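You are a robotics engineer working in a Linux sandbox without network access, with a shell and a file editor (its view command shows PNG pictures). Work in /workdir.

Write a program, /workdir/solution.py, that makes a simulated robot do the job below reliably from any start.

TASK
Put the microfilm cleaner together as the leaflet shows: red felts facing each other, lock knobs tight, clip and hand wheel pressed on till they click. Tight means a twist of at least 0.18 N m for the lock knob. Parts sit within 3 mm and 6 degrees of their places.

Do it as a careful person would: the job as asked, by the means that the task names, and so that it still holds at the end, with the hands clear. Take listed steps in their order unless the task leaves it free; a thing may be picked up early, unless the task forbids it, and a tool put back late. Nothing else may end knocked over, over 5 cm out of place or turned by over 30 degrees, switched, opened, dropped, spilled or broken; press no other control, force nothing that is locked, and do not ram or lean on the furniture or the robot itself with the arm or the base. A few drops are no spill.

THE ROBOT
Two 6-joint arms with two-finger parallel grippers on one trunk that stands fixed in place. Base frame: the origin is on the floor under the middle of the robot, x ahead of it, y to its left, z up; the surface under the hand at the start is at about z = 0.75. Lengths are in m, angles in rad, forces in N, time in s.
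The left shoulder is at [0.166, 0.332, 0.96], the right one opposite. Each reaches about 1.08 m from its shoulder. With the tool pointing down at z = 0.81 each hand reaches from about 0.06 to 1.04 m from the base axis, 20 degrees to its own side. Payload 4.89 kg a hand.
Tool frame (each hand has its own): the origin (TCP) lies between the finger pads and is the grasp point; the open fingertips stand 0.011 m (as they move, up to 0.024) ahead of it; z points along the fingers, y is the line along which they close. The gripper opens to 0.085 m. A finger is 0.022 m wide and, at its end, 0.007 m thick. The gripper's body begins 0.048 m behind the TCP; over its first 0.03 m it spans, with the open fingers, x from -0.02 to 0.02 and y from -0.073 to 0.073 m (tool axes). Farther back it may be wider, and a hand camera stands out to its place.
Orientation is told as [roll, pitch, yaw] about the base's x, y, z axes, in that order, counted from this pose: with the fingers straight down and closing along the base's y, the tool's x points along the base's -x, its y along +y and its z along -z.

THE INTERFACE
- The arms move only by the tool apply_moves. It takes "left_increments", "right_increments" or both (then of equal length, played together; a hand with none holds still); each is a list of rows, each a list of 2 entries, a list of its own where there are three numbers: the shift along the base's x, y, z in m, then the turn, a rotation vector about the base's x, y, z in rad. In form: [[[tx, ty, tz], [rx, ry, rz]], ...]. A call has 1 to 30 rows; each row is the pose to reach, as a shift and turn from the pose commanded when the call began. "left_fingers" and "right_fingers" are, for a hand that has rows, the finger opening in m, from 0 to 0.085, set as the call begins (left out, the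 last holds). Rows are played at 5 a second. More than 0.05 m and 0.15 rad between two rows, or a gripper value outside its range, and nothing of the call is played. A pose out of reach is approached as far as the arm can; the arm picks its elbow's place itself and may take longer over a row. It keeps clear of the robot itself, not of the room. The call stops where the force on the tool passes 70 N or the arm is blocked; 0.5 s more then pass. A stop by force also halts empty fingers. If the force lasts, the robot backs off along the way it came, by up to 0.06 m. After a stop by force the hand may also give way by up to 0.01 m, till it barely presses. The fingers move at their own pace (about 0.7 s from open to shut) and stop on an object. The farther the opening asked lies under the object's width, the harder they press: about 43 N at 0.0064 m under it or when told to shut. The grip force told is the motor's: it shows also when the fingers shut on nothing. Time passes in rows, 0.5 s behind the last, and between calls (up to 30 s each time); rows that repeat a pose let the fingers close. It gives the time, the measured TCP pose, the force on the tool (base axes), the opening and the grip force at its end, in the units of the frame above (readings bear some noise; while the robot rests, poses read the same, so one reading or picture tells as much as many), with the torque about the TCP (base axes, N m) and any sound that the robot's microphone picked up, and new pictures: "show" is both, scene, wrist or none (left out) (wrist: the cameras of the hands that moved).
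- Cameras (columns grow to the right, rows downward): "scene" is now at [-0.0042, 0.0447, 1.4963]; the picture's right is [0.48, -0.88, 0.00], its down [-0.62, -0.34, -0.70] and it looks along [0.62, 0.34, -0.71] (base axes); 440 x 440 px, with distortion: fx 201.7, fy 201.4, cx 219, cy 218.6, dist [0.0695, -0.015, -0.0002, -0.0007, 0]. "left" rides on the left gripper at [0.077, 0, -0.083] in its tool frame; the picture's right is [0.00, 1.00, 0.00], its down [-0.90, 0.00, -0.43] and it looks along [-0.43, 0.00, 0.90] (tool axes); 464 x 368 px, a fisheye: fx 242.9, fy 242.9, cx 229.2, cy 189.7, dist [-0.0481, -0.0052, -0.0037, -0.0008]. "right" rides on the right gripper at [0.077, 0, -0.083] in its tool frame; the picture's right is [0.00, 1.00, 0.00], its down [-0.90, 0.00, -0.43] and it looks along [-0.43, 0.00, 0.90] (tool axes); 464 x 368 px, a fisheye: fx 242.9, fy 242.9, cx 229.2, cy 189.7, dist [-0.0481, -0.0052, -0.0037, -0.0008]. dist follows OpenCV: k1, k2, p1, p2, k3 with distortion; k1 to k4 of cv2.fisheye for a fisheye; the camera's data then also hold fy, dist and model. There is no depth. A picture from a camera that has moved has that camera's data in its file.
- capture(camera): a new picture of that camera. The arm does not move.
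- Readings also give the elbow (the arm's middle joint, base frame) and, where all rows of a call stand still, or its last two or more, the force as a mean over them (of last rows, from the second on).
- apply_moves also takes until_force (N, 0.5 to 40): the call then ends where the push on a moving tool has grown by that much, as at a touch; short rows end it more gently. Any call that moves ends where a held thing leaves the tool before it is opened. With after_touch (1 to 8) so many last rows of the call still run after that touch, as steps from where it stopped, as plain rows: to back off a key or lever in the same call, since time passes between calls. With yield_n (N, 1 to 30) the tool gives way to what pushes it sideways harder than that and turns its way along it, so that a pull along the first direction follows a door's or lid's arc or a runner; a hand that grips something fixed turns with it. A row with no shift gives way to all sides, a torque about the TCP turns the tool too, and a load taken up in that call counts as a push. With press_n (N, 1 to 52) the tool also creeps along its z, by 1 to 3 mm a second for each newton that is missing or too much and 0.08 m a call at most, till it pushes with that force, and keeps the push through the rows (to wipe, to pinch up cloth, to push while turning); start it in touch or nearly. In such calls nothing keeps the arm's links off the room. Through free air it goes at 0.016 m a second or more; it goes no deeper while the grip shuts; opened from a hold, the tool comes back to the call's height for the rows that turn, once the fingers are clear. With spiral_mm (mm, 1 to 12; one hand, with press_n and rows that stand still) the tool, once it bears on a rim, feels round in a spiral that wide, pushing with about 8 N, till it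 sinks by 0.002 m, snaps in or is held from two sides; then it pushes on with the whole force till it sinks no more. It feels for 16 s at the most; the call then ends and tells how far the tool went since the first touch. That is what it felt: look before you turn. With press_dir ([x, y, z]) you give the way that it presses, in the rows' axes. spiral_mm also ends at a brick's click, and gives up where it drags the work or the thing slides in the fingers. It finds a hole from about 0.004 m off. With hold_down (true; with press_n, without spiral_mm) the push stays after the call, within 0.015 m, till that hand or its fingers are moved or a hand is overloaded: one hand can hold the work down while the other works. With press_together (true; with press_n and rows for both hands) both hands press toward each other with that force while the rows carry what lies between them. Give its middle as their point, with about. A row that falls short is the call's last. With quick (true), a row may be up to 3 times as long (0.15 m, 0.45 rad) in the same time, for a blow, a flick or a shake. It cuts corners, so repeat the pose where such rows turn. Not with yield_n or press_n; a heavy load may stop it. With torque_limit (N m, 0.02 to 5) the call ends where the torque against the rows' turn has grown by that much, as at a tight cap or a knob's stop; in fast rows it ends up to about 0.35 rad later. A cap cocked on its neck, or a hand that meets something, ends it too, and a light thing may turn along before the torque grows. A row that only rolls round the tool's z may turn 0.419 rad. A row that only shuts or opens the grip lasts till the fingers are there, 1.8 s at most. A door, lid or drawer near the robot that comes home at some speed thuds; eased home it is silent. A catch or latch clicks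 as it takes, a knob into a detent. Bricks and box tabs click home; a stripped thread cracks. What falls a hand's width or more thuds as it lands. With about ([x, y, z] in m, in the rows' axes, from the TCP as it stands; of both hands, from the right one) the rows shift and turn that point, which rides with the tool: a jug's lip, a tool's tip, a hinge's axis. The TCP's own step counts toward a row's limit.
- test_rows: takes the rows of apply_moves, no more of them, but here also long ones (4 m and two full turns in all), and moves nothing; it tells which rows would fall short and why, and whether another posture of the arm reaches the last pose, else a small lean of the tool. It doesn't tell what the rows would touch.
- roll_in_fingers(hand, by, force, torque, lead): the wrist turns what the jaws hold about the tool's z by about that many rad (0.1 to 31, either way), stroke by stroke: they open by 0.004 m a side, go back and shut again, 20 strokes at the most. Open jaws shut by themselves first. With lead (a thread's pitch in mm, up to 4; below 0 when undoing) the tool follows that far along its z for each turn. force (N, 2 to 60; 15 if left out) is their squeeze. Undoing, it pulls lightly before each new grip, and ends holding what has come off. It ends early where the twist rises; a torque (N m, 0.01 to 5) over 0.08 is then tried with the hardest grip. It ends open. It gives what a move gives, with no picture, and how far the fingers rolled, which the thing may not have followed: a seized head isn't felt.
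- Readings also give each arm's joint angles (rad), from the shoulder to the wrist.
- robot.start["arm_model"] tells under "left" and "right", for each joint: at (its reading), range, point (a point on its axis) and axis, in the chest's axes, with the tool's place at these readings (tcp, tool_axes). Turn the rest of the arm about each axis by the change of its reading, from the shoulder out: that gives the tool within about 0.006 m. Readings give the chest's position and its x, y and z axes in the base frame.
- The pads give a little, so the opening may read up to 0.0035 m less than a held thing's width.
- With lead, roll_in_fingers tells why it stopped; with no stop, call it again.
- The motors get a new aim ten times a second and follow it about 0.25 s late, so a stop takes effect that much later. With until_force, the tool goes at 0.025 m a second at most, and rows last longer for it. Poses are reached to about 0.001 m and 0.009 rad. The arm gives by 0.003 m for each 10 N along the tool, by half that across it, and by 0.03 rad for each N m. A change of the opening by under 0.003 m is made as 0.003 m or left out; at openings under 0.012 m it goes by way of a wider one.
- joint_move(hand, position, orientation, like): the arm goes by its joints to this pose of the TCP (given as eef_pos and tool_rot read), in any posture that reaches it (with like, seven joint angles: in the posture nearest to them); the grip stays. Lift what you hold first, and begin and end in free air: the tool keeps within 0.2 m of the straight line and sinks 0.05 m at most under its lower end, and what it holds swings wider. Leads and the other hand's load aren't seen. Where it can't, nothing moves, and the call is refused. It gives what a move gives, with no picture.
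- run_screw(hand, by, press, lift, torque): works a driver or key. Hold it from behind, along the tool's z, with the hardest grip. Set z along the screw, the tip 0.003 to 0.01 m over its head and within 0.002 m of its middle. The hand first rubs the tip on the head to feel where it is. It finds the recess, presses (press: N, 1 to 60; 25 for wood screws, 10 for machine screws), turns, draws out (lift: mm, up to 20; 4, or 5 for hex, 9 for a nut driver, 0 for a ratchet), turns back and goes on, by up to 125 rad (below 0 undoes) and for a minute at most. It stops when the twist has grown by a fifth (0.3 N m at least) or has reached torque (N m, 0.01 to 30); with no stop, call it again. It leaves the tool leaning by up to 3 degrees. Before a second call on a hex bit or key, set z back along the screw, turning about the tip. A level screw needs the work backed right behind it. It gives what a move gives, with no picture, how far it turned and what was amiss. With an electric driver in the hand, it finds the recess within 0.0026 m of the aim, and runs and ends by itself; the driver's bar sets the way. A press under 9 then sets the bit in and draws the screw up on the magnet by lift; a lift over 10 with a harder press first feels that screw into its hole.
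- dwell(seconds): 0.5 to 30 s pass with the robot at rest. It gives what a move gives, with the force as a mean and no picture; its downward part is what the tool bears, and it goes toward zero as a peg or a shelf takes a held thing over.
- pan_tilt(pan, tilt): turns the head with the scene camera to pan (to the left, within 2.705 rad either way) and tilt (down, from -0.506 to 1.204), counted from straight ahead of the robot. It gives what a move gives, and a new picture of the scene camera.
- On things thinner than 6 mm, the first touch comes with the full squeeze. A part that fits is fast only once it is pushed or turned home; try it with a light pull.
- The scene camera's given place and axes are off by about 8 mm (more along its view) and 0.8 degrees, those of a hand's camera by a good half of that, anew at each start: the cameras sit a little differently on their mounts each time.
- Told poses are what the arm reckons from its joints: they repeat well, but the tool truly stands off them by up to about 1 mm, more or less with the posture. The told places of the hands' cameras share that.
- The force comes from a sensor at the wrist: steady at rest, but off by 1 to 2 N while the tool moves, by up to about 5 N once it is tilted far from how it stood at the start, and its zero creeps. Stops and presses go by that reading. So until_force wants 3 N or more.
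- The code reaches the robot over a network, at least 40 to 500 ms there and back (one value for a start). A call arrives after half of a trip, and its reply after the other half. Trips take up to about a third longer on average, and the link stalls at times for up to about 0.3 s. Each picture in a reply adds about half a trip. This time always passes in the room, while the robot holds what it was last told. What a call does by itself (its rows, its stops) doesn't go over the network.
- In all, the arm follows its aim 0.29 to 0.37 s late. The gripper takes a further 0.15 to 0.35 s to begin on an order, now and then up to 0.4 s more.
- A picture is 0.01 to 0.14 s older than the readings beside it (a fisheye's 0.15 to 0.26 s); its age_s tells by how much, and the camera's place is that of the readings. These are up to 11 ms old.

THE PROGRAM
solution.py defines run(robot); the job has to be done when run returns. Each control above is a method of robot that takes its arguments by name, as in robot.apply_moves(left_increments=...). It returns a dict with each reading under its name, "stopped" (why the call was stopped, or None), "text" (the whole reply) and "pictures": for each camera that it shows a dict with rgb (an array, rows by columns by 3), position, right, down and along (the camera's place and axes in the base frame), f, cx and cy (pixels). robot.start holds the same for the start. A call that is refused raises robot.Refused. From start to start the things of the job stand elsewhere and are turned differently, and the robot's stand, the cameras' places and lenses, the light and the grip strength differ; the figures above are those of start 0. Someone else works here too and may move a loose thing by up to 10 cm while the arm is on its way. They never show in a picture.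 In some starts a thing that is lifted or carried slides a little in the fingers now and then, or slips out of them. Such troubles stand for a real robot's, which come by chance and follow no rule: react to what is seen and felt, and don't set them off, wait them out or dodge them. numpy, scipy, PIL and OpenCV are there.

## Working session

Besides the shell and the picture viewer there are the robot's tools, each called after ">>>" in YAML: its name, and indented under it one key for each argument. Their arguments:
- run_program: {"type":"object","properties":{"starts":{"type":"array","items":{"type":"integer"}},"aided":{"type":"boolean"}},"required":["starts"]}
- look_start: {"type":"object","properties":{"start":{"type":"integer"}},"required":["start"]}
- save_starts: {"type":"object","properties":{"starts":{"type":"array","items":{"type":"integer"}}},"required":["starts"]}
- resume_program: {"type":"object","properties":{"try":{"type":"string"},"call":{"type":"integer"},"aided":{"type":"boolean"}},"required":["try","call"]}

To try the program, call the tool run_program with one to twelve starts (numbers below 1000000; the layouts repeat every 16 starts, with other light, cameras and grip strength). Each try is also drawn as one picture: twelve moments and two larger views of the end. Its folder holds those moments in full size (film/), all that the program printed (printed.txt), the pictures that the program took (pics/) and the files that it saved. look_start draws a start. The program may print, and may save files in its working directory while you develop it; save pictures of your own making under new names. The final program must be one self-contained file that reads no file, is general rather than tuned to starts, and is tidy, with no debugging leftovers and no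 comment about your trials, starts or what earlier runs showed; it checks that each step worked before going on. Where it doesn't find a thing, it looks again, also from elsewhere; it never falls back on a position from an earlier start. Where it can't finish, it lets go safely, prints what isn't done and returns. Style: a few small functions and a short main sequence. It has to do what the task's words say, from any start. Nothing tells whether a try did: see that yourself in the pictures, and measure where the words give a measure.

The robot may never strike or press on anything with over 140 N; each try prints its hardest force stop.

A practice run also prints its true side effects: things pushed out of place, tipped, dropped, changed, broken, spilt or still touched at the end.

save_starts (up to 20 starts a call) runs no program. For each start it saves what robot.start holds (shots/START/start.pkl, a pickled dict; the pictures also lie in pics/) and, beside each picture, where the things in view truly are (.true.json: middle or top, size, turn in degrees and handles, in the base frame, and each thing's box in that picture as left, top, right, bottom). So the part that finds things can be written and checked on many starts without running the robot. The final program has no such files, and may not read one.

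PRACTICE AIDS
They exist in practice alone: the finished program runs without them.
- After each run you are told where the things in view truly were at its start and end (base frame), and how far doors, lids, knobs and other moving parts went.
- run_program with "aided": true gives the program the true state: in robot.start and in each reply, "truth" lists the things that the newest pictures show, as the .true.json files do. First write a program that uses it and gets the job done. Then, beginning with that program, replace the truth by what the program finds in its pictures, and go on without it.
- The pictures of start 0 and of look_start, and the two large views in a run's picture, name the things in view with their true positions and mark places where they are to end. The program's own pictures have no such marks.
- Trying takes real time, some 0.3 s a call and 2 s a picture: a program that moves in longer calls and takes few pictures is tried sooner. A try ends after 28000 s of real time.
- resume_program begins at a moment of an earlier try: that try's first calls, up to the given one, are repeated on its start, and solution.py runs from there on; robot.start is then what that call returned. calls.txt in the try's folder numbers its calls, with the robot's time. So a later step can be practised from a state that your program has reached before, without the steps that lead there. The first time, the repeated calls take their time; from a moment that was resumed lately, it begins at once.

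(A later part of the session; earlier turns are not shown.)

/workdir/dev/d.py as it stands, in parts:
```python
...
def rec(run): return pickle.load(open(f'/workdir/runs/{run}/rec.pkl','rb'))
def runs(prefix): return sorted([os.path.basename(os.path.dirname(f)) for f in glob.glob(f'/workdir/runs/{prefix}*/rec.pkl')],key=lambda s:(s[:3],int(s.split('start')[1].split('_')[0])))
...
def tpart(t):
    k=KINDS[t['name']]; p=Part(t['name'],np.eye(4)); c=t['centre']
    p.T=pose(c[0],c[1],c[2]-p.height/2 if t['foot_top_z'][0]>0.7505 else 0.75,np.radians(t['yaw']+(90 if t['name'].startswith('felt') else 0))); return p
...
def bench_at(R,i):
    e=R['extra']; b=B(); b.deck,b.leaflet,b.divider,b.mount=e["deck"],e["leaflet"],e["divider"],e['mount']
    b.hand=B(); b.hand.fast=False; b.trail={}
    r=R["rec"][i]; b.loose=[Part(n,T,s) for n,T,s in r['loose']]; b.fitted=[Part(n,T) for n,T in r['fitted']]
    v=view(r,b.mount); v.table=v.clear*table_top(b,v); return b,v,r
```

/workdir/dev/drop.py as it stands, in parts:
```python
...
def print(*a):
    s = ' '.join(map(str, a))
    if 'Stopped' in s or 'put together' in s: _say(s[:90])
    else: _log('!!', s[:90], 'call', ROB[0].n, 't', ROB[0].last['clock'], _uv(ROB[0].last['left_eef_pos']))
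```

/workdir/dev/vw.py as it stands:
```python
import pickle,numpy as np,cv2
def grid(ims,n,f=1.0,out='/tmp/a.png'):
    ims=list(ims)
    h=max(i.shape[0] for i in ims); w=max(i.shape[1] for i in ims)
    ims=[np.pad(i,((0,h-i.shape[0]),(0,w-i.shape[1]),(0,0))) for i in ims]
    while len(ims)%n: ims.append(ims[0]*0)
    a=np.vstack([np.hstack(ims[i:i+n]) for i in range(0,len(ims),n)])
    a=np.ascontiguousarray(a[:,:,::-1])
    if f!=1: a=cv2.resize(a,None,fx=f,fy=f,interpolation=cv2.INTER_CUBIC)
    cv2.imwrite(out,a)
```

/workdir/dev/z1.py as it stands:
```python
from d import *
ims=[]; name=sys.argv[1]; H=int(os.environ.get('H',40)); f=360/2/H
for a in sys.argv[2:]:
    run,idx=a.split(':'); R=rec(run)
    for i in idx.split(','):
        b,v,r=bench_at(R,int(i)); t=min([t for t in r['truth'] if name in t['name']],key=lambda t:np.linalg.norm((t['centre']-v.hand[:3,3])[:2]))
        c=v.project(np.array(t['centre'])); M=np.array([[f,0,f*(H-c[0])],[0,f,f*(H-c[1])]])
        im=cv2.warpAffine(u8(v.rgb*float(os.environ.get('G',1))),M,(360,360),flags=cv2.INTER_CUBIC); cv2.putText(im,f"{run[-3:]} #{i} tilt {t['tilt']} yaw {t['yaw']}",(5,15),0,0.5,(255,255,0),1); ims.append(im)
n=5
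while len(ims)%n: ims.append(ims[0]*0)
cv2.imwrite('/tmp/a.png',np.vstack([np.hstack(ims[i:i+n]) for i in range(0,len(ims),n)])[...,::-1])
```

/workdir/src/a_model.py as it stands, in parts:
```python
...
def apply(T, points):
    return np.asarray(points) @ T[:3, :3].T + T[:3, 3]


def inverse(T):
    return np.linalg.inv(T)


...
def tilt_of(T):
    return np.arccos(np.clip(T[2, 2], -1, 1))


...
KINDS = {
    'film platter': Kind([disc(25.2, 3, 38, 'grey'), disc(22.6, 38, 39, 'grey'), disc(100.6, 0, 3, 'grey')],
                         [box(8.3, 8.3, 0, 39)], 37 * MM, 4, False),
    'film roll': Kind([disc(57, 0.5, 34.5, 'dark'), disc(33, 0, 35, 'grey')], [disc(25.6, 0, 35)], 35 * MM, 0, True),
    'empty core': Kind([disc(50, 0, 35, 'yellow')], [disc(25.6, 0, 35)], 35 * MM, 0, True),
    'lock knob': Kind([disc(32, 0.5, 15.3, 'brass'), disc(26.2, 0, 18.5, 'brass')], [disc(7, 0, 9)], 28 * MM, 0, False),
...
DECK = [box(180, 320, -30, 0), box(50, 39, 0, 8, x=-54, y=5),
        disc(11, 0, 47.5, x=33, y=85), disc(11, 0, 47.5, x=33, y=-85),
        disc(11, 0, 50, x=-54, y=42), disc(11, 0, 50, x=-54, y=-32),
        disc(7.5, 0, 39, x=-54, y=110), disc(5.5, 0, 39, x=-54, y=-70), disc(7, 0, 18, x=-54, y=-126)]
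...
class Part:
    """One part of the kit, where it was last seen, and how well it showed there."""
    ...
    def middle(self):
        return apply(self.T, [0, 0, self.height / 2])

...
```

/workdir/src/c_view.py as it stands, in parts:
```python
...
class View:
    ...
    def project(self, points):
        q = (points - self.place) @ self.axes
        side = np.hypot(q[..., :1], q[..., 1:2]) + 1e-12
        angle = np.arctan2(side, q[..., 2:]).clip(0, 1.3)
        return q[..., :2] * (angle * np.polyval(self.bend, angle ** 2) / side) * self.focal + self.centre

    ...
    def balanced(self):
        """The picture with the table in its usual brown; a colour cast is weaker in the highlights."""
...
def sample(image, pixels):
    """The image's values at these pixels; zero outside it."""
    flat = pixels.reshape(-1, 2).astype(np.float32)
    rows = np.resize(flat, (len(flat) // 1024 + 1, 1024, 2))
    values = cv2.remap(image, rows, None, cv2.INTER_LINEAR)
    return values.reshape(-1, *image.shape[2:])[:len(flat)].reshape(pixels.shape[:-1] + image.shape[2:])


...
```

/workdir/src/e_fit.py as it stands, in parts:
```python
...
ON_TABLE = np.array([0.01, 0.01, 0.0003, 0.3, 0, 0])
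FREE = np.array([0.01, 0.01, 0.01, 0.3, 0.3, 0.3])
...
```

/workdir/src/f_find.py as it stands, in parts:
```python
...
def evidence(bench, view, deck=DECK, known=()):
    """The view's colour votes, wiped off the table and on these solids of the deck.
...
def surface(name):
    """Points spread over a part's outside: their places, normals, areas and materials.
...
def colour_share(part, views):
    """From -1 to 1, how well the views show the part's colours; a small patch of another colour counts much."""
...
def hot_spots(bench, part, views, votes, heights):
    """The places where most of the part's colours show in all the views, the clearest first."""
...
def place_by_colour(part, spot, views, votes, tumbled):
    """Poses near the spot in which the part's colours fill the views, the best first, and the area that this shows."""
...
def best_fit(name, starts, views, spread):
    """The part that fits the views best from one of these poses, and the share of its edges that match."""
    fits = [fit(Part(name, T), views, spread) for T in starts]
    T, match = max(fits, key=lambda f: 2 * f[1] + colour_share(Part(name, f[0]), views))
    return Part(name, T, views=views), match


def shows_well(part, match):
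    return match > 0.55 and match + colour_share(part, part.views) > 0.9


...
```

```bash
cd /workdir && sed -i 's/return match > 0.55 and match + colour_share/return match > 0.5 and match + colour_share/' src/f_find.py && cat > dev/k3.py <<'E'
from d import *
for a in sys.argv[1:]:
    s,n,name=a.split(':'); n=int(n); R=rec(runs(s)[0]); name=[k for k in KINDS if name in k][0]
    V=[bench_at(R,k)[1] for k in range(n-2,n+1)]; b,_,r=bench_at(R,n); uv=lambda c:np.round(apply(inverse(b.deck),c)*1e3).astype(int).tolist()
    print(a,[(uv(t['centre']),t['tilt']) for t in r['truth'] if t['name']==name],'loose',[(p.name,uv(p.middle())) for p in b.loose])
    for t in r['truth']:
        if t['name']==name and t['tilt']==0: p,m=best_fit(name,[tpart(t).T],V,ON_TABLE); print('  truth',m,[round(float(colour_share(p,[v])),2) for v in V],[(np.median(v.balanced[v.table>0],0),sample(v.balanced,v.project(apply(p.T,[[0,0,p.height]])))) for v in V])
    votes=[evidence(b,v,DECK[1:]) for v in V]; model=Part(name,np.eye(4)); whole=surface(name)[2].sum()
    for spot in hot_spots(b,model,V,votes,np.arange(0.012,0.08,0.014)):
        P,area=place_by_colour(model,spot,V,votes,True); p,m=best_fit(name,P,V,FREE)
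        print('  ',uv(spot),'->',uv(Part(name,P[0]).middle()),'area',round(area/whole,3),uv(p.middle()),round(np.degrees(tilt_of(p.T))),round(m,2),round(float(colour_share(p,V)),2))
E
python3 dev/k3.py 023_start145:70:knob 023_start137:92:felt 023_start147:107:felt 023_start143:93:felt;  H=60 python3 dev/z1.py felt 023_start137:90,91,92 023_start147:105,106,107 023_start143:91,92,93
```

```text
023_start145:70:knob [([33, 84, 51], 0), ([-102, -360, -21], 0)] loose [('felt pad block', [108, -273, -10]), ('guide roller', [245, 340, -9]), ('pad clip', [142, 305, -24]), ('dust roller', [155, 454, -10]), ('hand wheel', [27, -217, -10]), ('felt pad block', [-175, -202, -10]), ('lock knob', [-101, -359, -21])]
  truth 0.0 [0.0, 0.0, 0.0] [(array([79.76, 59.19, 50.81], dtype=float32), array([[0., 0., 0.]], dtype=float32)), (array([79.71, 59.19, 52.03], dtype=float32), array([[11.23, 10.79,  9.95]], dtype=float32)), (array([80.27, 60.29, 51.74], dtype=float32), array([[0., 0., 0.]], dtype=float32))]
  truth 0.7088948787061995 [0.66, -0.3, 0.12] [(array([79.76, 59.19, 50.81], dtype=float32), array([[196.51, 189.89, 163.64]], dtype=float32)), (array([79.71, 59.19, 52.03], dtype=float32), array([[203.64, 197.66, 181.42]], dtype=float32)), (array([80.27, 60.29, 51.74], dtype=float32), array([[202.64, 197.79, 176.85]], dtype=float32))]
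   [-100, -350, -18] -> [-101, -358, -32] area 0.114 [-101, -359, -21] 1 0.71 0.15
   [-82, -308, 38] -> [-94, -346, -1] area -0.073 [-95, -343, -1] 45 0.29 -0.27
023_start137:92:felt [([-59, 14, 17], 75), ([120, -345, -10], 0)] loose [('hand wheel', [-118, -331, -10]), ('guide roller', [85, 249, -10]), ('felt pad block', [120, -345, -10]), ('dust roller', [37, 394, -10]), ('pad clip', [139, 457, -24])]
  truth 0.8315789473684211 [0.5, 0.0, 0.9] [(array([68.55, 51.65, 45.75], dtype=float32), array([[0., 0., 0.]], dtype=float32)), (array([77.96, 58.64, 50.37], dtype=float32), array([[0., 0., 0.]], dtype=float32)), (array([74.87, 56.39, 48.46], dtype=float32), array([[243.03, 236.65, 241.69]], dtype=float32))]
   [-70, 28, 38] -> [-62, 16, 19] area 0.014 [-60, 13, 21] 81 0.49 0.13
   [-82, 118, -18] -> [-83, 165, -35] area 0.001 [-80, 153, -23] 21 0.4 -0.46
   [-82, 76, 10] -> [-61, 27, 24] area 0.002 [-73, 91, -12] 15 0.39 -0.55
023_start147:107:felt [([-45, 5, 20], 0), ([-29, -78, 20], 0)] loose [('pad clip', [150, 507, -24]), ('dust roller', [52, 461, -11]), ('guide roller', [-139, 386, -9]), ('hand wheel', [-39, -379, -10])]
  truth 0.7509727626459144 [0.94, 0.18, 0.61] [(array([76.12, 57.53, 49.54], dtype=float32), array([[126.8 , 127.74, 125.91]], dtype=float32)), (array([80.52, 60.83, 53.37], dtype=float32), array([[176.77, 177.68, 176.33]], dtype=float32)), (array([79.77, 60.29, 51.94], dtype=float32), array([[182.61, 186.96, 183.5 ]], dtype=float32))]
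  truth 0.7991803278688525 [0.29, 0.84, 0.16] [(array([76.12, 57.53, 49.54], dtype=float32), array([[159.21, 164.88, 160.64]], dtype=float32)), (array([80.52, 60.83, 53.37], dtype=float32), array([[104.63, 107.45, 104.82]], dtype=float32)), (array([79.77, 60.29, 51.94], dtype=float32), array([[197.22, 198.84, 194.82]], dtype=float32))]
   [-28, -80, 38] -> [-22, -84, 25] area 0.056 [-23, -86, 25] 84 0.39 0.2
   [-76, -68, -18] -> [-27, -48, -32] area -0.007 [-16, -55, -33] 51 0.32 -0.09
   [-10, -44, -18] -> [-3, -70, -2] area 0.044 [-15, -56, -14] 90 0.31 -0.13
023_start143:93:felt [([-32, -322, -15], 90), ([-43, -378, -20], 90)] loose [('pad clip', [190, 502, -24]), ('guide roller', [88, 402, -9]), ('dust roller', [-215, 350, -11]), ('hand wheel', [-215, -147, -10]), ('felt pad block', [-33, -320, -10])]
   [-34, -320, -4] -> [-34, -321, -13] area 0.203 [-32, -322, -15] 89 0.91 0.96
   [-40, -374, -18] -> [-45, -379, -15] area 0.125 [-44, -379, -19] 94 0.72 0.44
   [-208, -158, -18] -> [-212, -152, -21] area 0.208 [-214, -152, -19] 45 0.6 0.29
   [-64, -344, 38] -> [-40, -323, 11] area 0.041 [-41, -323, 11] 32 0.43 0.19
   [-52, -284, 38] -> [-32, -319, -1] area 0.087 [-30, -323, -12] 97 0.57 0.88
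```

View /tmp/a.png

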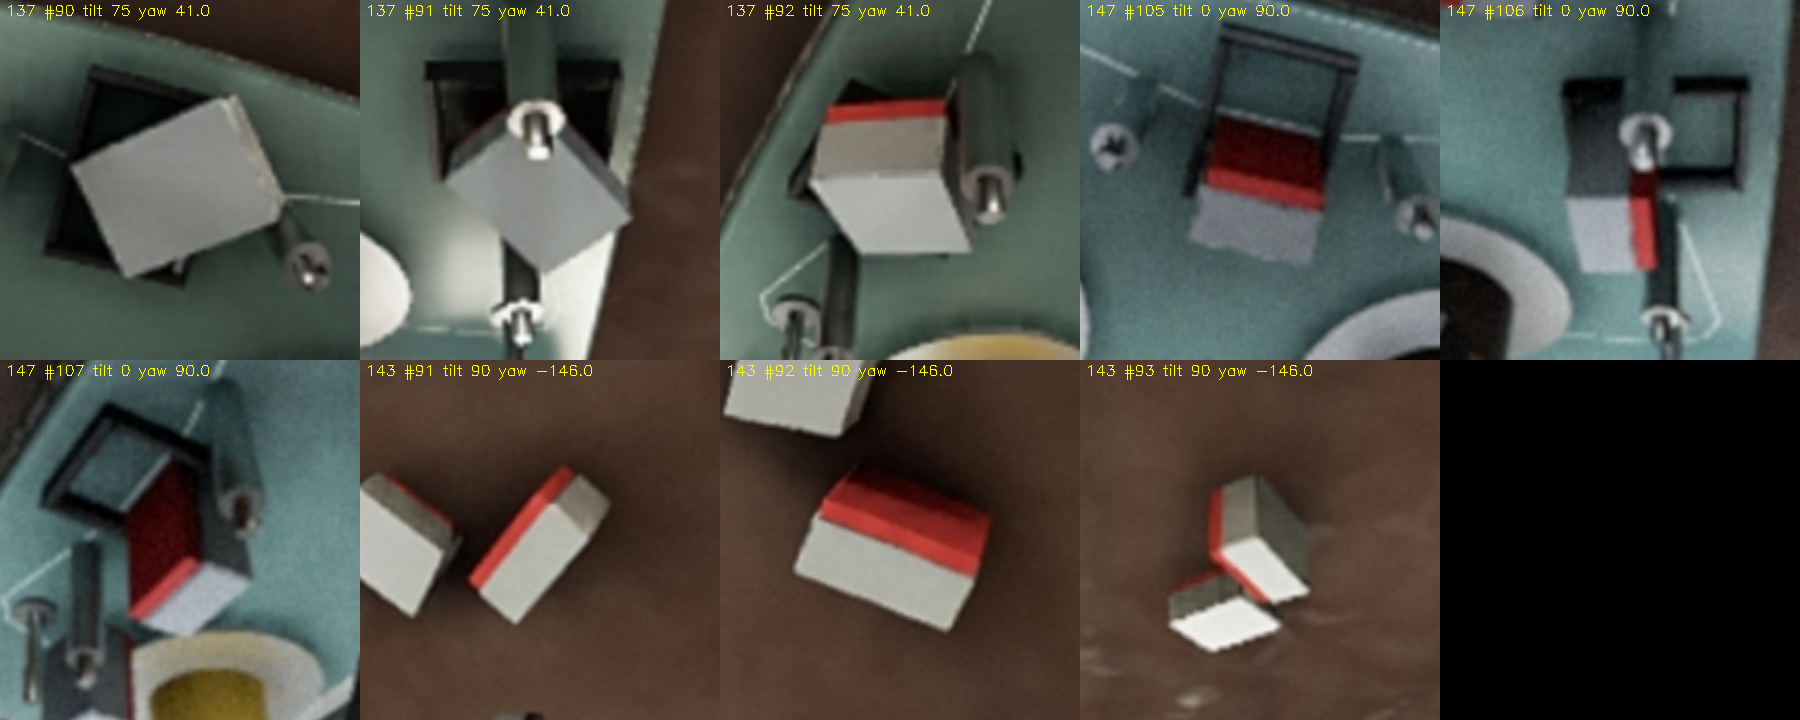

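```bash
cd /workdir; wc -l src/*.py; cat src/a_model.py src/b_arm.py
```

```text
  214 src/a_model.py
  188 src/b_arm.py
   72 src/c_view.py
  120 src/d_deck.py
   75 src/e_fit.py
  290 src/f_find.py
  121 src/g_look.py
  235 src/h_take.py
  161 src/i_steps.py
   52 src/j_main.py
 1528 total
"""Puts the microfilm cleaner together with the left arm, in the order of the leaflet.

Poses are 4 x 4 matrices in the base frame. The hand's frame sits at the TCP, with z up the
fingers, y along their closing line and the camera on the -x side. A part's frame sits in the
middle of its foot. The deck's frame sits in the middle of its top, x towards the leaflet.
"""
from collections import Counter, namedtuple
from contextlib import suppress
from copy import copy
from functools import cached_property, lru_cache
from itertools import islice, product

import cv2
import numpy as np
from scipy.ndimage import gaussian_filter1d
from scipy.optimize import least_squares
from scipy.spatial.transform import Rotation

MM = 0.001
PI = np.pi
TABLE_Z = 0.75
DECK_HEIGHT = 0.03
THREAD_PITCH = 1 * MM
TIGHT = 0.27        # N m: the twist of 0.18 that is asked for, with a margin
MOST_TRIES = 12     # for one step


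class Trouble(Exception):
    """A step did not work."""


# ---------------------------------------------------------------- geometry

def pose(x=0.0, y=0.0, z=0.0, yaw=0.0, pitch=0.0, roll=0.0):
    """A pose, or an array of poses if the arguments are arrays."""
    values = np.stack(np.broadcast_arrays(x, y, z, roll, pitch, yaw), -1)
    T = np.zeros(values.shape[:-1] + (4, 4))
    T[..., :3, :3] = Rotation.from_euler('xyz', values[..., 3:].reshape(-1, 3)).as_matrix().reshape(T[..., :3, :3].shape)
    T[..., :3, 3], T[..., 3, 3] = values[..., :3], 1
    return T


def apply(T, points):
    return np.asarray(points) @ T[:3, :3].T + T[:3, 3]


def inverse(T):
    return np.linalg.inv(T)


def raised(T, dz):
    return pose(z=dz) @ T


def turned(T, axis, angle):
    """T turned about the plumb line through another pose."""
    centre = pose(*axis[:3, 3])
    return centre @ pose(yaw=angle) @ inverse(centre) @ T


def wrap(angle):
    return (angle + PI) % (2 * PI) - PI


def yaw_of(T):
    return np.arctan2(T[1, 0] - T[0, 1], T[0, 0] + T[1, 1])


def tilt_of(T):
    return np.arccos(np.clip(T[2, 2], -1, 1))


def apart(A, B):
    return np.linalg.norm(A[:3, 3] - B[:3, 3])


def unit(v):
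    return v / (np.linalg.norm(v, axis=-1, keepdims=True) + 1e-12)


def grid(xs, ys, zs=(0.0,)):
    return np.stack(np.meshgrid(xs, ys, zs, indexing='ij'), -1).reshape(-1, 3)


Solid = namedtuple('Solid', 'round centre half colour')


def box(dx, dy, z0, z1, colour=None, x=0.0, y=0.0):
    """An upright box, given in mm."""
    return Solid(False, np.array([x, y, (z0 + z1) / 2]) * MM, np.array([dx, dy, z1 - z0]) * MM / 2, colour)


def disc(d, z0, z1, colour=None, x=0.0, y=0.0):
    """An upright cylinder, given in mm."""
    return box(d, d, z0, z1, colour, x, y)._replace(round=True)


def distance(solids, points):
    """Signed distance from points to the nearest of the solids."""
    nearest = np.inf
    for s in solids:
        q = np.abs(points - s.centre)
        if s.round:
            q = np.stack([np.hypot(q[..., 0], q[..., 1]), q[..., 2]], -1) - s.half[1:]
        else:
            q = q - s.half
        nearest = np.minimum(nearest, np.linalg.norm(np.maximum(q, 0), axis=-1) + np.minimum(q.max(-1), 0))
    return nearest


def outline(s, end, n):
    """The polygon of a solid's foot (end -1) or top (end 1)."""
    a = np.arange(n) * 2 * PI / n
    ring = np.c_[np.cos(a), np.sin(a)]
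    return s.centre + s.half * np.c_[ring if s.round else ring / np.abs(ring).max(1, keepdims=True), np.full(n, end)]


def rim(s, z, n):
    """Points round a solid's side at height z, clear of its corners, with their outward normals."""
    if s.round:
        a = (np.arange(n) + 0.5) * 2 * PI / n
        normal = np.c_[np.cos(a), np.sin(a), 0 * a]
        points = normal * s.half
    else:
        normal = np.repeat([[1, 0, 0], [0, 1, 0], [-1, 0, 0], [0, -1, 0]], n // 4, 0).astype(float)
        along = np.tile(np.linspace(-0.75, 0.75, n // 4), 4)[:, None] * np.cross([0, 0, 1], normal)
        points = (normal + along) * s.half
    return points + [s.centre[0], s.centre[1], z], normal


# ---------------------------------------------------------------- the kit

# solids: the first is the one that the jaws take; grip_z: the TCP's height over the foot in a grip;
# symmetry: how many turns about its axis leave the part as it was (0: any); reversible: whether it
# is the same upside down
Kind = namedtuple('Kind', 'solids holes grip_z symmetry reversible')
KINDS = {
    'film platter': Kind([disc(25.2, 3, 38, 'grey'), disc(22.6, 38, 39, 'grey'), disc(100.6, 0, 3, 'grey')],
                         [box(8.3, 8.3, 0, 39)], 37 * MM, 4, False),
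    'film roll': Kind([disc(57, 0.5, 34.5, 'dark'), disc(33, 0, 35, 'grey')], [disc(25.6, 0, 35)], 35 * MM, 0, True),
    'empty core': Kind([disc(50, 0, 35, 'yellow')], [disc(25.6, 0, 35)], 35 * MM, 0, True),
    'lock knob': Kind([disc(32, 0.5, 15.3, 'brass'), disc(26.2, 0, 18.5, 'brass')], [disc(7, 0, 9)], 28 * MM, 0, False),
    'felt pad block': Kind([box(15.6, 30.2, 0, 40.3, 'grey', x=-2.2), box(4.4, 28.3, 0.6, 40, 'red', x=7.8)],
                           [], 46 * MM, 1, True),
    'pad clip': Kind([box(96, 28, 0, 12, 'orange')],
                     [disc(6.5, 0, 12, x=37), disc(6.5, 0, 12, x=-37)], 27 * MM, 2, True),
    'dust roller': Kind([disc(34, 0, 39, 'blue')], [disc(8.4, 0, 39)], 38 * MM, 0, True),
    'guide roller': Kind([disc(20, 1.5, 40, 'grey'), disc(24, 40, 41, 'grey'), disc(24.4, 0.5, 1.5, 'grey')],
                         [disc(6.2, 0.5, 41)], 40 * MM, 0, True),
    'hand wheel': Kind([disc(50.4, 1.8, 16.6, 'red'), disc(45, 0, 19.8, 'red'), disc(8.5, 19.8, 40, 'dark', x=16)],
                       [], 27 * MM, 1, False),
}

DECK = [box(180, 320, -30, 0), box(50, 39, 0, 8, x=-54, y=5),
        disc(11, 0, 47.5, x=33, y=85), disc(11, 0, 47.5, x=33, y=-85),
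        disc(11, 0, 50, x=-54, y=42), disc(11, 0, 50, x=-54, y=-32),
        disc(7.5, 0, 39, x=-54, y=110), disc(5.5, 0, 39, x=-54, y=-70), disc(7, 0, 18, x=-54, y=-126)]
FILM_PATH = np.array([[26.4, 113.9], [-53.9, 129.2], [-68.1, 123], [-73, 110.1], [-54, 25], [-54, -15],
                      [-67, -70], [-59.9, -81.9], [20, -107.6]]) * MM

# The leaflet is a tent card; its frame lies in the sloping face, x up from the middle of its foot.
LEAFLET_SLOPE = pose(pitch=-np.radians(63))
LEAFLET = [box(297, 420, -300, 0, x=148.5)]
DIVIDER = [box(1000, 3000, -30, 1000, x=500)]

# seat: the part's place in the deck's frame; entry: how far above that it meets its pin or slot;
# rest: how far above it the part stops till it is screwed or pressed home
Step = namedtuple('Step', 'words name seat entry rest')


def make_step(words, name, x, y, z, top, yaw=0, rest=0):
    return Step(words, name, pose(x * MM, y * MM, z * MM, np.radians(yaw)), (top - z) * MM, rest * MM)


STEPS = [
    make_step('feed platter', 'film platter', 33, 85, 3, 47.5),
    make_step('take-up platter', 'film platter', 33, -85, 3, 47.5),
    make_step('film roll', 'film roll', 33, 85, 6, 47.5),
    make_step('empty core', 'empty core', 33, -85, 6, 47.5),
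    make_step('feed lock knob', 'lock knob', 33, 85, 42, 47.5, rest=5.5),
    make_step('take-up lock knob', 'lock knob', 33, -85, 42, 47.5, rest=5.5),
    make_step('far felt', 'felt pad block', -43.6, 5, 0, 8, yaw=180),
    make_step('near felt', 'felt pad block', -64.4, 5, 0, 8),
    make_step('pad clip', 'pad clip', -54, 5, 41, 50, yaw=90, rest=2),
    make_step('dust roller', 'dust roller', -54, 110, 3, 39),
    make_step('guide roller', 'guide roller', -54, -70, 3, 39),
    make_step('hand wheel', 'hand wheel', -54, -126, 3, 18, yaw=-90, rest=2),
]


class Part:
    """One part of the kit, where it was last seen, and how well it showed there."""

    def __init__(self, name, T, score=1.0, step=None, views=()):
        self.name, self.kind, self.T, self.score, self.step = name, KINDS[name], T, score, step
        self.hull = np.vstack([outline(s, end, 16) for s in self.kind.solids for end in (-1, 1)])
        self.height = self.hull[:, 2].max()
        self.radius = np.hypot(self.hull[:, 0], self.hull[:, 1]).max()
        self.views = list(views)        # the pictures that its pose rests on
        self.grasp = self.width = None

    def middle(self):
        return apply(self.T, [0, 0, self.height / 2])

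    def flipped(self, T):
        return T @ pose(z=self.height, roll=PI)

    def resting(self, T, level=TABLE_Z):
        """T raised or lowered till the part's lowest point lies at this level."""
        return raised(T, level - apply(T, self.hull)[:, 2].min())

    def overlaps(self, other):
        return min(distance(a.kind.solids, apply(inverse(a.T) @ b.T, np.vstack([b.hull, b.hull.mean(0)]))).min()
                   for a, b in ((self, other), (other, self))) < 0


# ---------------------------------------------------------------- the arm

ROLL_LIMIT = 2.8     # of the last joint
STRETCH = 0.803      # of upper arm and forearm together, short of a straight elbow
BERTH = 0.013        # kept round hand and load in free air
PAD = 0.015          # from the TCP down to where the pads take a part
OPEN = 0.085
CAMERA = np.array([-0.077, 0.0, 0.083])


def tip_depth(opening):
    """How far the fingertips stand below the TCP."""
    return np.sqrt(0.05715 ** 2 - (opening / 2 - 0.005) ** 2) - 0.0321


@lru_cache(None)
def hand_balls(opening):
    """Rows of x, y, z, radius that fill the hand, in its own frame."""
    w, tip = opening / 2 / MM, -tip_depth(opening) / MM
    half = [(x, w + 3.5, tip + 3.5, 3.5) for x in (-7.5, 0, 7.5)]
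    half += [(x, w + 6.5, tip + z, 6.5) for x in (-4.5, 4.5) for z in (13, 23, 33)]
    half += [(0, w + 13, tip + 52, 15), (0, (w + 68) / 2, tip + 65, 20), (0, 50, 66, 20), (0, 35, 85, 25)]
    body = [(0, 0, 75, 28), (0, 0, 110, 42), (0, 0, 150, 42), (0, 0, 190, 46), (0, 0, 242, 60),
            (-50, 0, 100, 26), (-76, 0, 96, 28), (34, 0, 112, 20)]
    return np.array(half + [(x, -y, z, r) for x, y, z, r in half] + body) * MM


class Hand:
    """The left arm with its gripper and camera."""

    def __init__(self, robot):
        self.robot, self.reply = robot, robot.start
        self.base = np.add(robot.start['chest position'], robot.start['arm_model']['left']['point'][0])
        self.aim = self.measured()
        self.mount = np.zeros(6)
        self.fast = False       # whether the part in work has clicked home or come tight

    def measured(self):
        roll, pitch, yaw = self.reply['left_tool_rot']
        return pose(*self.reply['left_eef_pos'], yaw, pitch, roll)

    def opening(self):
        return self.reply['left_opening']

    def heading(self, T):
        """The direction of the arm's plane when the hand is at T."""
        x, y = (apply(T, [0, 0, 0.242]) - self.base)[:2]
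        return np.arctan2(y, x) + np.arcsin(min(1, 0.134 / np.hypot(x, y)))

    def roll(self, T):
        """The angle of the last joint when the hand is at T."""
        heading = self.heading(T)
        return np.arctan2(*np.array([-np.sin(heading), np.cos(heading)]) @ T[:2, :2])

    def balls(self, T, opening):
        """Rows of x, y, z, radius that fill wrist, forearm and hand at T; the first is the wrist's first joint."""
        heading, roll, hand = self.heading(T), self.roll(T), hand_balls(opening)
        second = apply(T, [-0.1 * np.cos(roll), 0.1 * np.sin(roll), 0.242])
        first = second + 0.127 * np.array([-np.sin(heading), np.cos(heading), 0])
        forearm = first - 0.08 * unit(first - self.base)
        arm = [[*first, 0.062], [*(first + second) / 2, 0.05], [*second, 0.062], [*forearm, 0.055]]
        return np.vstack([arm, np.c_[apply(T, hand[:, :3]), hand[:, 3]]])

    def between(self, A, B, step=0.04, turn=0.135):
        """Poses from A to B, turning the way round that the last joint allows."""
        yaws = [self.heading(T) + self.roll(T) for T in (A, B)]
        leans = [Rotation.from_matrix((T @ pose(yaw=-yaw))[:3, :3]).as_rotvec() for T, yaw in zip((A, B), yaws)]
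        angle = np.linalg.norm(leans[1] - leans[0]) + abs(yaws[1] - yaws[0])
        t = np.linspace(0, 1, int(max(apart(A, B) / step, angle / turn)) + 2)[1:]
        poses = pose(*(A[:3, 3] + np.outer(t, (B - A)[:3, 3])).T, yaws[0] + t * (yaws[1] - yaws[0]))
        poses[:, :3, :3] = Rotation.from_rotvec(leans[0] + np.outer(t, leans[1] - leans[0])).as_matrix() @ poses[:, :3, :3]
        return list(poses)

    def play(self, poses, opening=None, **options):
        """Moves through the poses; tells whether the move was stopped."""
        if opening is not None:
            options['left_fingers'] = float(min(opening, OPEN))
        for i in range(0, len(poses), 30):
            rows = [[(T - self.aim)[:3, 3].tolist(),
                     Rotation.from_matrix(T[:3, :3] @ self.aim[:3, :3].T).as_rotvec().tolist()]
                    for T in poses[i:i + 30]]
            self.reply = self.robot.apply_moves(left_increments=rows, **options)
            self.fast |= 'snap' in str(self.reply.get('heard'))
            self.aim = self.measured() if self.reply['stopped'] or 'press_n' in options else poses[i:i + 30][-1]
            if self.reply['stopped']:
                return True
        return False

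    def move(self, T, opening=None, step=0.04, turn=0.135, **options):
        return self.play(self.between(self.aim, T, step, turn), opening, **options)

    def feel(self, T, force=6):
        """Moves gently to T; tells whether something stopped the hand."""
        return self.move(T, step=0.004, until_force=force)

    def follow(self, corners, opening=None):
        """Moves through free air from corner to corner."""
        poses = [self.aim]
        for T in corners:
            if not np.allclose(T, poses[-1], atol=1e-4):
                poses += self.between(poses[-1], T, 0.045, 0.14)
        if self.play(poses[1:] + poses[-1:], opening):
            raise Trouble(f'the arm was {self.reply["stopped"]}')

    def grip(self, opening):
        self.play([self.aim], opening)
        return self.opening()

    def look(self):
        picture = self.robot.capture(camera='left')['pictures']['left']
        return View(picture, self.mount, self.measured(), self.opening())


class Bench:
    """What is known to stand on the table, and the hand's way among it."""

    def __init__(self, hand):
        self.hand = hand
        self.deck = self.leaflet = self.divider = None
        self.loose, self.fitted = [], []
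        self.trail = {}         # for each step that was begun, its part as last known
        self.load = None        # the part that the fingers carry

    def steps_left(self):
        return [step for step in STEPS if not any(part.step is step for part in self.fitted)]

    def gaps(self, balls, without=None):
        """The room round each ball; leaflet and divider are given a wider berth than the kit."""
        things = [(self.leaflet, LEAFLET, 0.006), (self.divider, DIVIDER, 0.006), (self.deck, DECK, 0)]
        things += [(p.T, p.kind.solids, 0) for p in self.loose + self.fitted if p not in (without, self.load)]
        gaps = [distance(solids, apply(inverse(T), balls[..., :3])) - berth for T, solids, berth in things]
        return np.min(gaps, 0) - balls[..., 3]

    def swept(self, poses, opening):
        """For each pose, the balls that fill the arm and its load."""
        hull = apply(inverse(self.load.grasp), self.load.hull) if self.load else np.zeros((0, 3))
        return np.array([np.vstack([self.hand.balls(T, opening), np.c_[apply(T, hull), 0 * hull[:, 0]]]) for T in poses])

    def clearance(self, balls, without=None):
        """The least room of each set of balls, to the end of the arm's reach too; a little is enough over the table."""
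        span = np.linalg.norm(balls[..., 0, :3] - self.hand.base, axis=-1)
        table = 4 * ((balls[..., 2] - balls[..., 3]).min(-1) - TABLE_Z - MM)
        return np.min([self.gaps(balls, without).min(-1), table, 2 * (STRETCH - span), span - 0.2], 0)

    def room(self, poses, opening, without=None):
        """The least room that the arm has at these poses."""
        turn = ROLL_LIMIT - max(abs(self.hand.roll(T)) for T in poses)
        return min(turn, self.clearance(self.swept(poses, opening), without).min())

    def above(self, T, opening):
        """The lowest pose straight over T from which the hand can move off sideways or shut."""
        poses = [raised(T, dz) for dz in np.arange(0.01, 0.12, 0.005)]
        balls = np.hstack([self.swept(poses, opening), self.swept(poses, opening if self.load else 0)])
        room = self.clearance(balls).clip(max=BERTH)
        room[(balls[..., 2] - balls[..., 3]).min(1) < TABLE_Z + 0.05] = -1
        return poses[np.argmax(room > room.max() - MM)]

    def route(self, goal, back, opening, berth):
        """A way to the goal, drawn back towards the robot so far, that rises only where it must."""
        start, hand = self.hand.aim, self.hand
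        corners = [start] + [pose(*-back * self.deck[:3, 0]) @ T for T in (start, goal)] * (back > 0) + [goal]
        poses = np.array([start] + [T for A, B in zip(corners, corners[1:]) for T in hand.between(A, B, 0.022)])
        places = poses[:, :3, 3].copy()
        if self.load:
            poses[:, 2, 3] = places[:, 2].min()
        rises = np.arange(0, 0.16, 0.008)
        room = self.clearance(self.swept(poses, opening) + rises[:, None, None, None] * [0, 0, 1, 0]).clip(max=berth)
        need = rises[np.argmax(room > room.max(0) - MM, 0)] + poses[:, 2, 3]
        need[[0, -1]] = places[[0, -1], 2]
        way = np.cumsum(np.r_[0, np.linalg.norm(np.diff(places, axis=0), axis=1).clip(0.01)])
        poses[:, 2, 3] = (need - np.abs(way[:, None] - way)).max(1)
        room = min(BERTH, self.room(poses[1:], opening))
        return list(poses), room, poses[:, 2, 3].max() + back / 5 - 30 * room

    def travel(self, goal, opening=None):
        """Takes the hand to the goal by a clear way."""
        width = max(self.hand.opening(), opening or 0)
        routes = []
        for berth, back in product((BERTH, BERTH / 2), (0, 0.08, 0.16, 0.26)):
            routes.append(self.route(goal, back, width, berth))
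            poses, room, _ = min(routes, key=lambda route: route[2])
            if room > berth - MM and max(T[2, 3] for T in poses) < max(goal[2, 3], self.hand.aim[2, 3]) + 0.015:
                break
        if room < min(0, self.room([self.hand.aim], width)):
            raise Trouble('there is no clear way for the hand')
        self.hand.follow(poses[::1 if self.load else 2] + [goal], opening)
```

```bash
cd /workdir; cat src/c_view.py src/d_deck.py src/e_fit.py
```

```text
# ---------------------------------------------------------------- pictures

class View:
    """A picture of the hand's fisheye camera; mount corrects the camera's told place and axes."""

    def __init__(self, picture, mount, hand, opening):
        self.rgb = picture['rgb'].astype(np.float32)
        self.focal = np.array([picture['f'], picture['fy']])
        self.centre = np.array([picture['cx'], picture['cy']])
        self.bend = np.r_[np.asarray(picture['dist'])[::-1], 1]
        u, _, v = np.linalg.svd(np.array([picture['right'], picture['down'], picture['along']]).T)
        self.told = np.array(picture['position']), u @ v
        self.hand = hand
        self.clear = self.table = self.remount(mount).open_view(opening)

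    def remount(self, mount):
        place, axes = self.told
        self.place, self.axes = place + axes @ mount[:3], axes @ Rotation.from_rotvec(mount[3:]).as_matrix()
        return self

    def project(self, points):
        q = (points - self.place) @ self.axes
        side = np.hypot(q[..., :1], q[..., 1:2]) + 1e-12
        angle = np.arctan2(side, q[..., 2:]).clip(0, 1.3)
        return q[..., :2] * (angle * np.polyval(self.bend, angle ** 2) / side) * self.focal + self.centre

    def paint(self, mask, T, solids, value=0):
        """Fills the mask where the solids show."""
        for s in solids:
            low, high = (self.project(apply(T, outline(s, end, 48))).round().astype(np.int32) for end in (-1, 1))
            for polygon in (low, high, *np.stack([low, high, np.roll(high, 1, 0), np.roll(low, 1, 0)], 1)):
                cv2.fillPoly(mask, [polygon], value)

    def open_view(self, opening):
        """One at the pixels that show the room, zero at the rim and where the hand itself shows."""
        w, tip = opening / 2 / MM, -tip_depth(opening) / MM
        hand = [box(56, 50, 60, 80)]
        for side in (-1, 1):
            hand += [box(23, 9, tip - 1, tip + 38, y=side * (w + 3.7)),
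                     box(24, 14, tip + 20, tip + 40, y=side * (w + 12)),
                     box(40, 34, tip + 44, 80, y=side * (w + 10)),
                     box(26, 50 - w / 2, tip + 55, 85, y=side * (w / 4 + 50))]
        mask = np.zeros(self.rgb.shape[:2], np.float32)
        cv2.circle(mask, self.centre.astype(int).tolist(), int(0.92 * self.focal[0]), 1, -1)
        self.paint(mask, self.hand, hand)
        return np.pad(mask[3:-3, 3:-3], 3)

    def blocked(self, points):
        return sample(self.clear, self.project(points)) < 0.99

    @cached_property
    def balanced(self):
        """The picture with the table in its usual brown; a colour cast is weaker in the highlights."""
        r, g, _ = self.rgb.transpose(2, 0, 1)
        brown = (r > 1.05 * g) & (r < 1.9 * g) & (g > 15) & (g < 130)
        pixels = self.rgb[brown & ((self.table if self.table[brown].sum() > 2000 else self.clear) > 0)]
        gains = np.float32([85, 64, 55]) / np.median(pixels, 0) if len(pixels) else np.ones(3, np.float32)
        return self.rgb * (gains / np.sqrt(gains[1])) ** (1 - 0.65 * (self.rgb / 255) ** 2)


def sample(image, pixels):
    """The image's values at these pixels; zero outside it."""
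    flat = pixels.reshape(-1, 2).astype(np.float32)
    rows = np.resize(flat, (len(flat) // 1024 + 1, 1024, 2))
    values = cv2.remap(image, rows, None, cv2.INTER_LINEAR)
    return values.reshape(-1, *image.shape[2:])[:len(flat)].reshape(pixels.shape[:-1] + image.shape[2:])


def blur(image, width):
    return cv2.GaussianBlur(image, (0, 0), width)


# ---------------------------------------------------------------- finding the deck

def spot_deck(view):
    """The deck's rough pose (up to a half turn) from its teal top, and how well it shows."""
    cell = 0.005
    spots = grid(0.1 + cell * np.arange(220), -0.6 + cell * np.arange(360), [TABLE_Z + DECK_HEIGHT])
    r, g, b = sample(blur(view.balanced, 1), view.project(spots)).T
    teal = (g + b - 2 * r) / (r + g + b + 30)
    vote = (np.clip(teal / 0.08, -1, 1) * (r + g + b > 90)).astype(np.float32).reshape(220, 360)
    offsets = grid(*[np.arange(-44, 45) * cell] * 2).reshape(89, 89, 3)
    best = (0, None)
    for yaw in np.radians(np.arange(-90, 90, 3)):
        edge = distance(DECK[:1], apply(pose(z=-0.015, yaw=-yaw), offsets))
        kernel = ((edge < 0) - 1.0 * ((edge >= 0) & (edge < 0.025))) / (edge < 0).sum()
        score = cv2.filter2D(vote, -1, kernel.astype(np.float32), borderType=cv2.BORDER_CONSTANT)
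        if score.max() > best[0]:
            best = score.max(), pose(*spots[score.argmax()], yaw)
    return best


def path_points():
    """Points along the film path that is printed on the deck, with its direction there."""
    points, along = [], []
    for a, b in zip(FILM_PATH, FILM_PATH[1:]):
        length = np.linalg.norm(b - a)
        for s in np.arange(3 * MM, length - 2 * MM, 3 * MM):
            points.append([*a + (b - a) * s / length, 0])
            along.append([*(b - a) / length, 0])
    return np.array(points), np.array(along)


def best_match(view, image, points, weights, poses, reach, step):
    """The score and the pose, shifted on a level grid, at which the points gather most from the image."""
    shifts = grid(*[np.arange(-reach, reach + step / 2, step)] * 2)[:, None]
    scores = np.array([sample(image, view.project(apply(T, points) + shifts)) @ weights for T in poses])
    i, j = np.unravel_index(scores.argmax(), scores.shape)
    return scores[i, j], pose(*shifts[j, 0]) @ poses[i]


def path_match(view, poses):
    """The deck pose near one of these at which the printed path lies on thin bright lines."""
    lines = cv2.morphologyEx(blur(view.rgb[..., 0], 0.7), cv2.MORPH_TOPHAT, np.ones((5, 5)))
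    points = path_points()[0][::2]
    return best_match(view, lines.clip(0, 25), points, np.ones(len(points)), poses, 20 * MM, MM)[1]


def profiles(view, image, points, along, reach):
    """Picture values across a line at its points: pixels, normals, offsets and the values."""
    pixels = view.project(points)
    tangent = unit(view.project(points + 0.1 * MM * along) - pixels)
    normal = tangent[:, ::-1] * [1, -1]
    offsets = np.arange(-reach, reach + 0.1, 0.25)
    spots = (pixels[:, None, None] + normal[:, None, None] * offsets[:, None, None]
             + tangent[:, None, None] * np.array([[-1], [0], [1]]))
    return pixels, normal, offsets, sample(image, spots).mean(2)


def peaks(response, offsets):
    """Place and height of each row's highest peak; the height is zero if it lies at an end."""
    at = response.argmax(1)
    i = at.clip(1, len(offsets) - 2)
    a, b, c = (response[np.arange(len(i)), i + k] for k in (-1, 0, 1))
    return offsets[i] + 0.125 * ((c - a) / (2 * b - a - c + 1e-9)).clip(-1, 1), b * (at == i)


def path_marks(view, deck, reach):
    """Where the printed path shows in the picture: points of the deck, their pixels and normals."""
    points, along = path_points()
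    pixels, normal, offsets, values = profiles(view, view.rgb[..., 0], apply(deck, points),
                                               along @ deck[:3, :3].T, reach + 2.5)
    values = gaussian_filter1d(values, 2.5, axis=1)
    left, middle, right = values[:, :-20], values[:, 10:-10], values[:, 20:]
    shift, height = peaks(middle - (left + right) / 2, offsets[10:-10])
    good = (height > 6) & ((middle - np.maximum(left, right)).max(1) > 0.7 * height)
    return points[good], (pixels + normal * shift[:, None])[good], normal[good]


def calibrate(views, deck):
    """Fits the camera's mount and the deck's pose to the printed path in all views."""
    guesses = [path_match(view, [deck]) for view in views]
    x = np.zeros(10)

    def misses(x):
        T = deck @ pose(*x[6:])
        return np.concatenate([((view.remount(x[:6]).project(apply(T, points)) - pixels) * normal).sum(1)
                               for view, (points, pixels, normal) in zip(views, marks)] + [x[:6] * 20, x[8:9] * 2000])

    for reach in (4, 3, 2, 1.5):
        marks = [path_marks(view, T, reach) for view, T in zip(views, guesses)]
        x = least_squares(misses, x, loss='soft_l1', f_scale=0.15, x_scale=MM).x
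        left = np.abs(misses(x))
        guesses = [deck @ pose(*x[6:])] * len(views)
    return x[:6], guesses[0], (left < 0.4).sum() / (len(views) * len(path_points()[0]))


def find_leaflet(view, deck):
    """The pose of the leaflet's sloping face, from its bright outline."""
    foot, side = np.linspace(-0.2, 0.2, 21), np.linspace(0.01, 0.15, 10)
    border = np.vstack([grid([0], foot), grid(side, [-0.21]), grid(side, [0.21])])
    inward = np.repeat([(1, 0, 0), (0, 1, 0), (0, -1, 0)], [len(foot), len(side), len(side)], 0)
    weights, T = np.repeat([1, -1], len(border)), deck @ pose(0.13, 0, -DECK_HEIGHT) @ LEAFLET_SLOPE
    for reach, step, turn in ((0.08, 5 * MM, 0.03), (0.005, MM, 0.006)):
        points = np.vstack([border + inward * (step + MM), border - inward * (step + MM)])
        poses = [turned(T, T, k * turn) for k in range(-5, 6)]
        T = best_match(view, np.log(view.rgb[..., 1] + 20), points, weights, poses, reach, step)[1]
    return T


def find_divider(views, deck):
    """The pose of the wall behind the deck, from where the brown table top ends."""
    depths = np.arange(0.3, 0.6, 2 * MM)
    spots = apply(deck, grid(depths, np.r_[-0.55:-0.26:0.01, 0.26:0.55:0.01], [-DECK_HEIGHT]))
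    drop = 0
    for view in views:
        r, g, _ = sample(view.balanced, view.project(spots)).T
        brown = np.where(view.blocked(spots), np.nan, np.clip((r - g) / (r + g + 20), 0, 0.15)).reshape(len(depths), -1)
        drop = drop + np.nansum(brown[:-4] - brown[4:], 1)
    return deck @ pose(depths[np.argmax(drop) + 2])


# ---------------------------------------------------------------- measuring a part

def edge_points(view, kind, T):
    """Points on the edges that a part at T shows the camera, and their directions, in its own frame."""
    eye, up = apply(inverse(T), view.place), np.array([0, 0, 1.0])
    points, along = [], []
    for s, end in product(kind.solids + kind.holes, (-1, 1)):
        p, normal = rim(s, s.centre[2] + end * s.half[2], 48 if s.half[0] > 0.01 else 20)
        side, cap = ((eye - p) * normal).sum(1) > 0, end * (eye[2] - p[:, 2]) > 0
        shown = cap if s.colour is None or s.half[2] < 0.6 * MM else (side != cap) | (cap & (s.half[2] > 4 * MM))
        points.append(p[shown])
        along.append(np.cross(up, normal[shown]))
    for s in kind.solids:
        x, y = (eye - s.centre)[:2]
        if s.round:
            a = np.arctan2(y, x) + np.array([-1, 1]) * np.arccos(min(1, s.half[0] / np.hypot(x, y)))
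            corners = np.c_[np.cos(a), np.sin(a)][:2 * (np.hypot(x, y) > 2 * s.half[0])]
        else:
            corners = [c for c in product((-1, 1), repeat=2) if np.any(np.multiply(c, (x, y)) > s.half[:2])]
        for corner, z in product(corners, np.linspace(-0.7, 0.7, int(s.half[2] / (3 * MM)))):
            points.append([s.centre + s.half * [*corner, z]])
            along.append([up])
    points, along = np.vstack(points), np.vstack(along)
    sight = points + np.arange(1, 60, 2)[:, None, None] * MM * unit(eye - points)
    seen = (distance(kind.solids, sight).min(0) > -0.3 * MM) & ~view.blocked(apply(T, points))
    return points[seen], along[seen]


def edge_marks(view, kind, T, reach):
    """The picture's edges next to the part's: points of the part, their pixels, normals and weights."""
    points, along = edge_points(view, kind, T)
    pixels, normal, offsets, values = profiles(view, view.rgb, apply(T, points), along @ T[:3, :3].T, reach + 2)
    slope = np.linalg.norm(gaussian_filter1d(values, 2.5, axis=1, order=1), axis=2)[:, 4:-4]
    slope *= 2 / np.sqrt(values.mean((1, 2)) + 10)[:, None]
    shift, height = peaks(slope / (1 + (offsets[4:-4] / (2 * reach + 2)) ** 2), offsets[4:-4])
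    return points, pixels + normal * shift[:, None], normal, np.clip(height / 0.6 - 0.4, 0, 1)


def fit(part, views, spread, axes=np.eye(4), reaches=(4, 4, 2.5, 2.5, 1.5, 1.5)):
    """The part's pose that best lays its edges on the pictures', and the share of them that match.

    spread says how far it may be off in x, y, z, yaw, pitch and roll, counted in the given axes.
    """
    pivot = axes.copy()
    pivot[:3, 3] = part.middle()
    local, x = inverse(pivot) @ part.T, np.zeros(6)

    def placed(x):
        return pivot @ pose(*x * spread) @ local

    def misses(x):
        T = placed(x)
        return np.concatenate([((view.project(apply(T, points)) - pixels) * normal).sum(1)
                               for view, (points, pixels, normal, _) in zip(views, marks)])

    for reach in reaches:
        marks = [edge_marks(view, part.kind, placed(x), reach) for view in views]
        weight = np.concatenate([m[3] for m in marks])
        if len(weight) < 10:
            return part.T, 0.0
        miss, change = misses(x), np.zeros(6)
        slopes = np.stack([misses(x + d) - miss for d in np.eye(6) * 0.01], 1) / 0.01
        for _ in range(4):
            w = weight / (1 + ((miss + slopes @ change) / (0.35 * reach)) ** 2)
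            change = -np.linalg.solve(slopes.T * w @ slopes + np.eye(6), slopes.T @ (w * miss) + x)
        x = x + change
    return placed(x), float(np.mean((np.abs(misses(x)) < 1) & (weight > 0.2)))


ON_TABLE = np.array([0.01, 0.01, 0.0003, 0.3, 0, 0])
FREE = np.array([0.01, 0.01, 0.01, 0.3, 0.3, 0.3])
ON_PIN = np.array([0.01, 0.01, 0.003, 0.3, 0, 0])
IN_HAND = np.array([0.0007, 0.0005, 0.001, 0.005, 0.015, 0.005])
```

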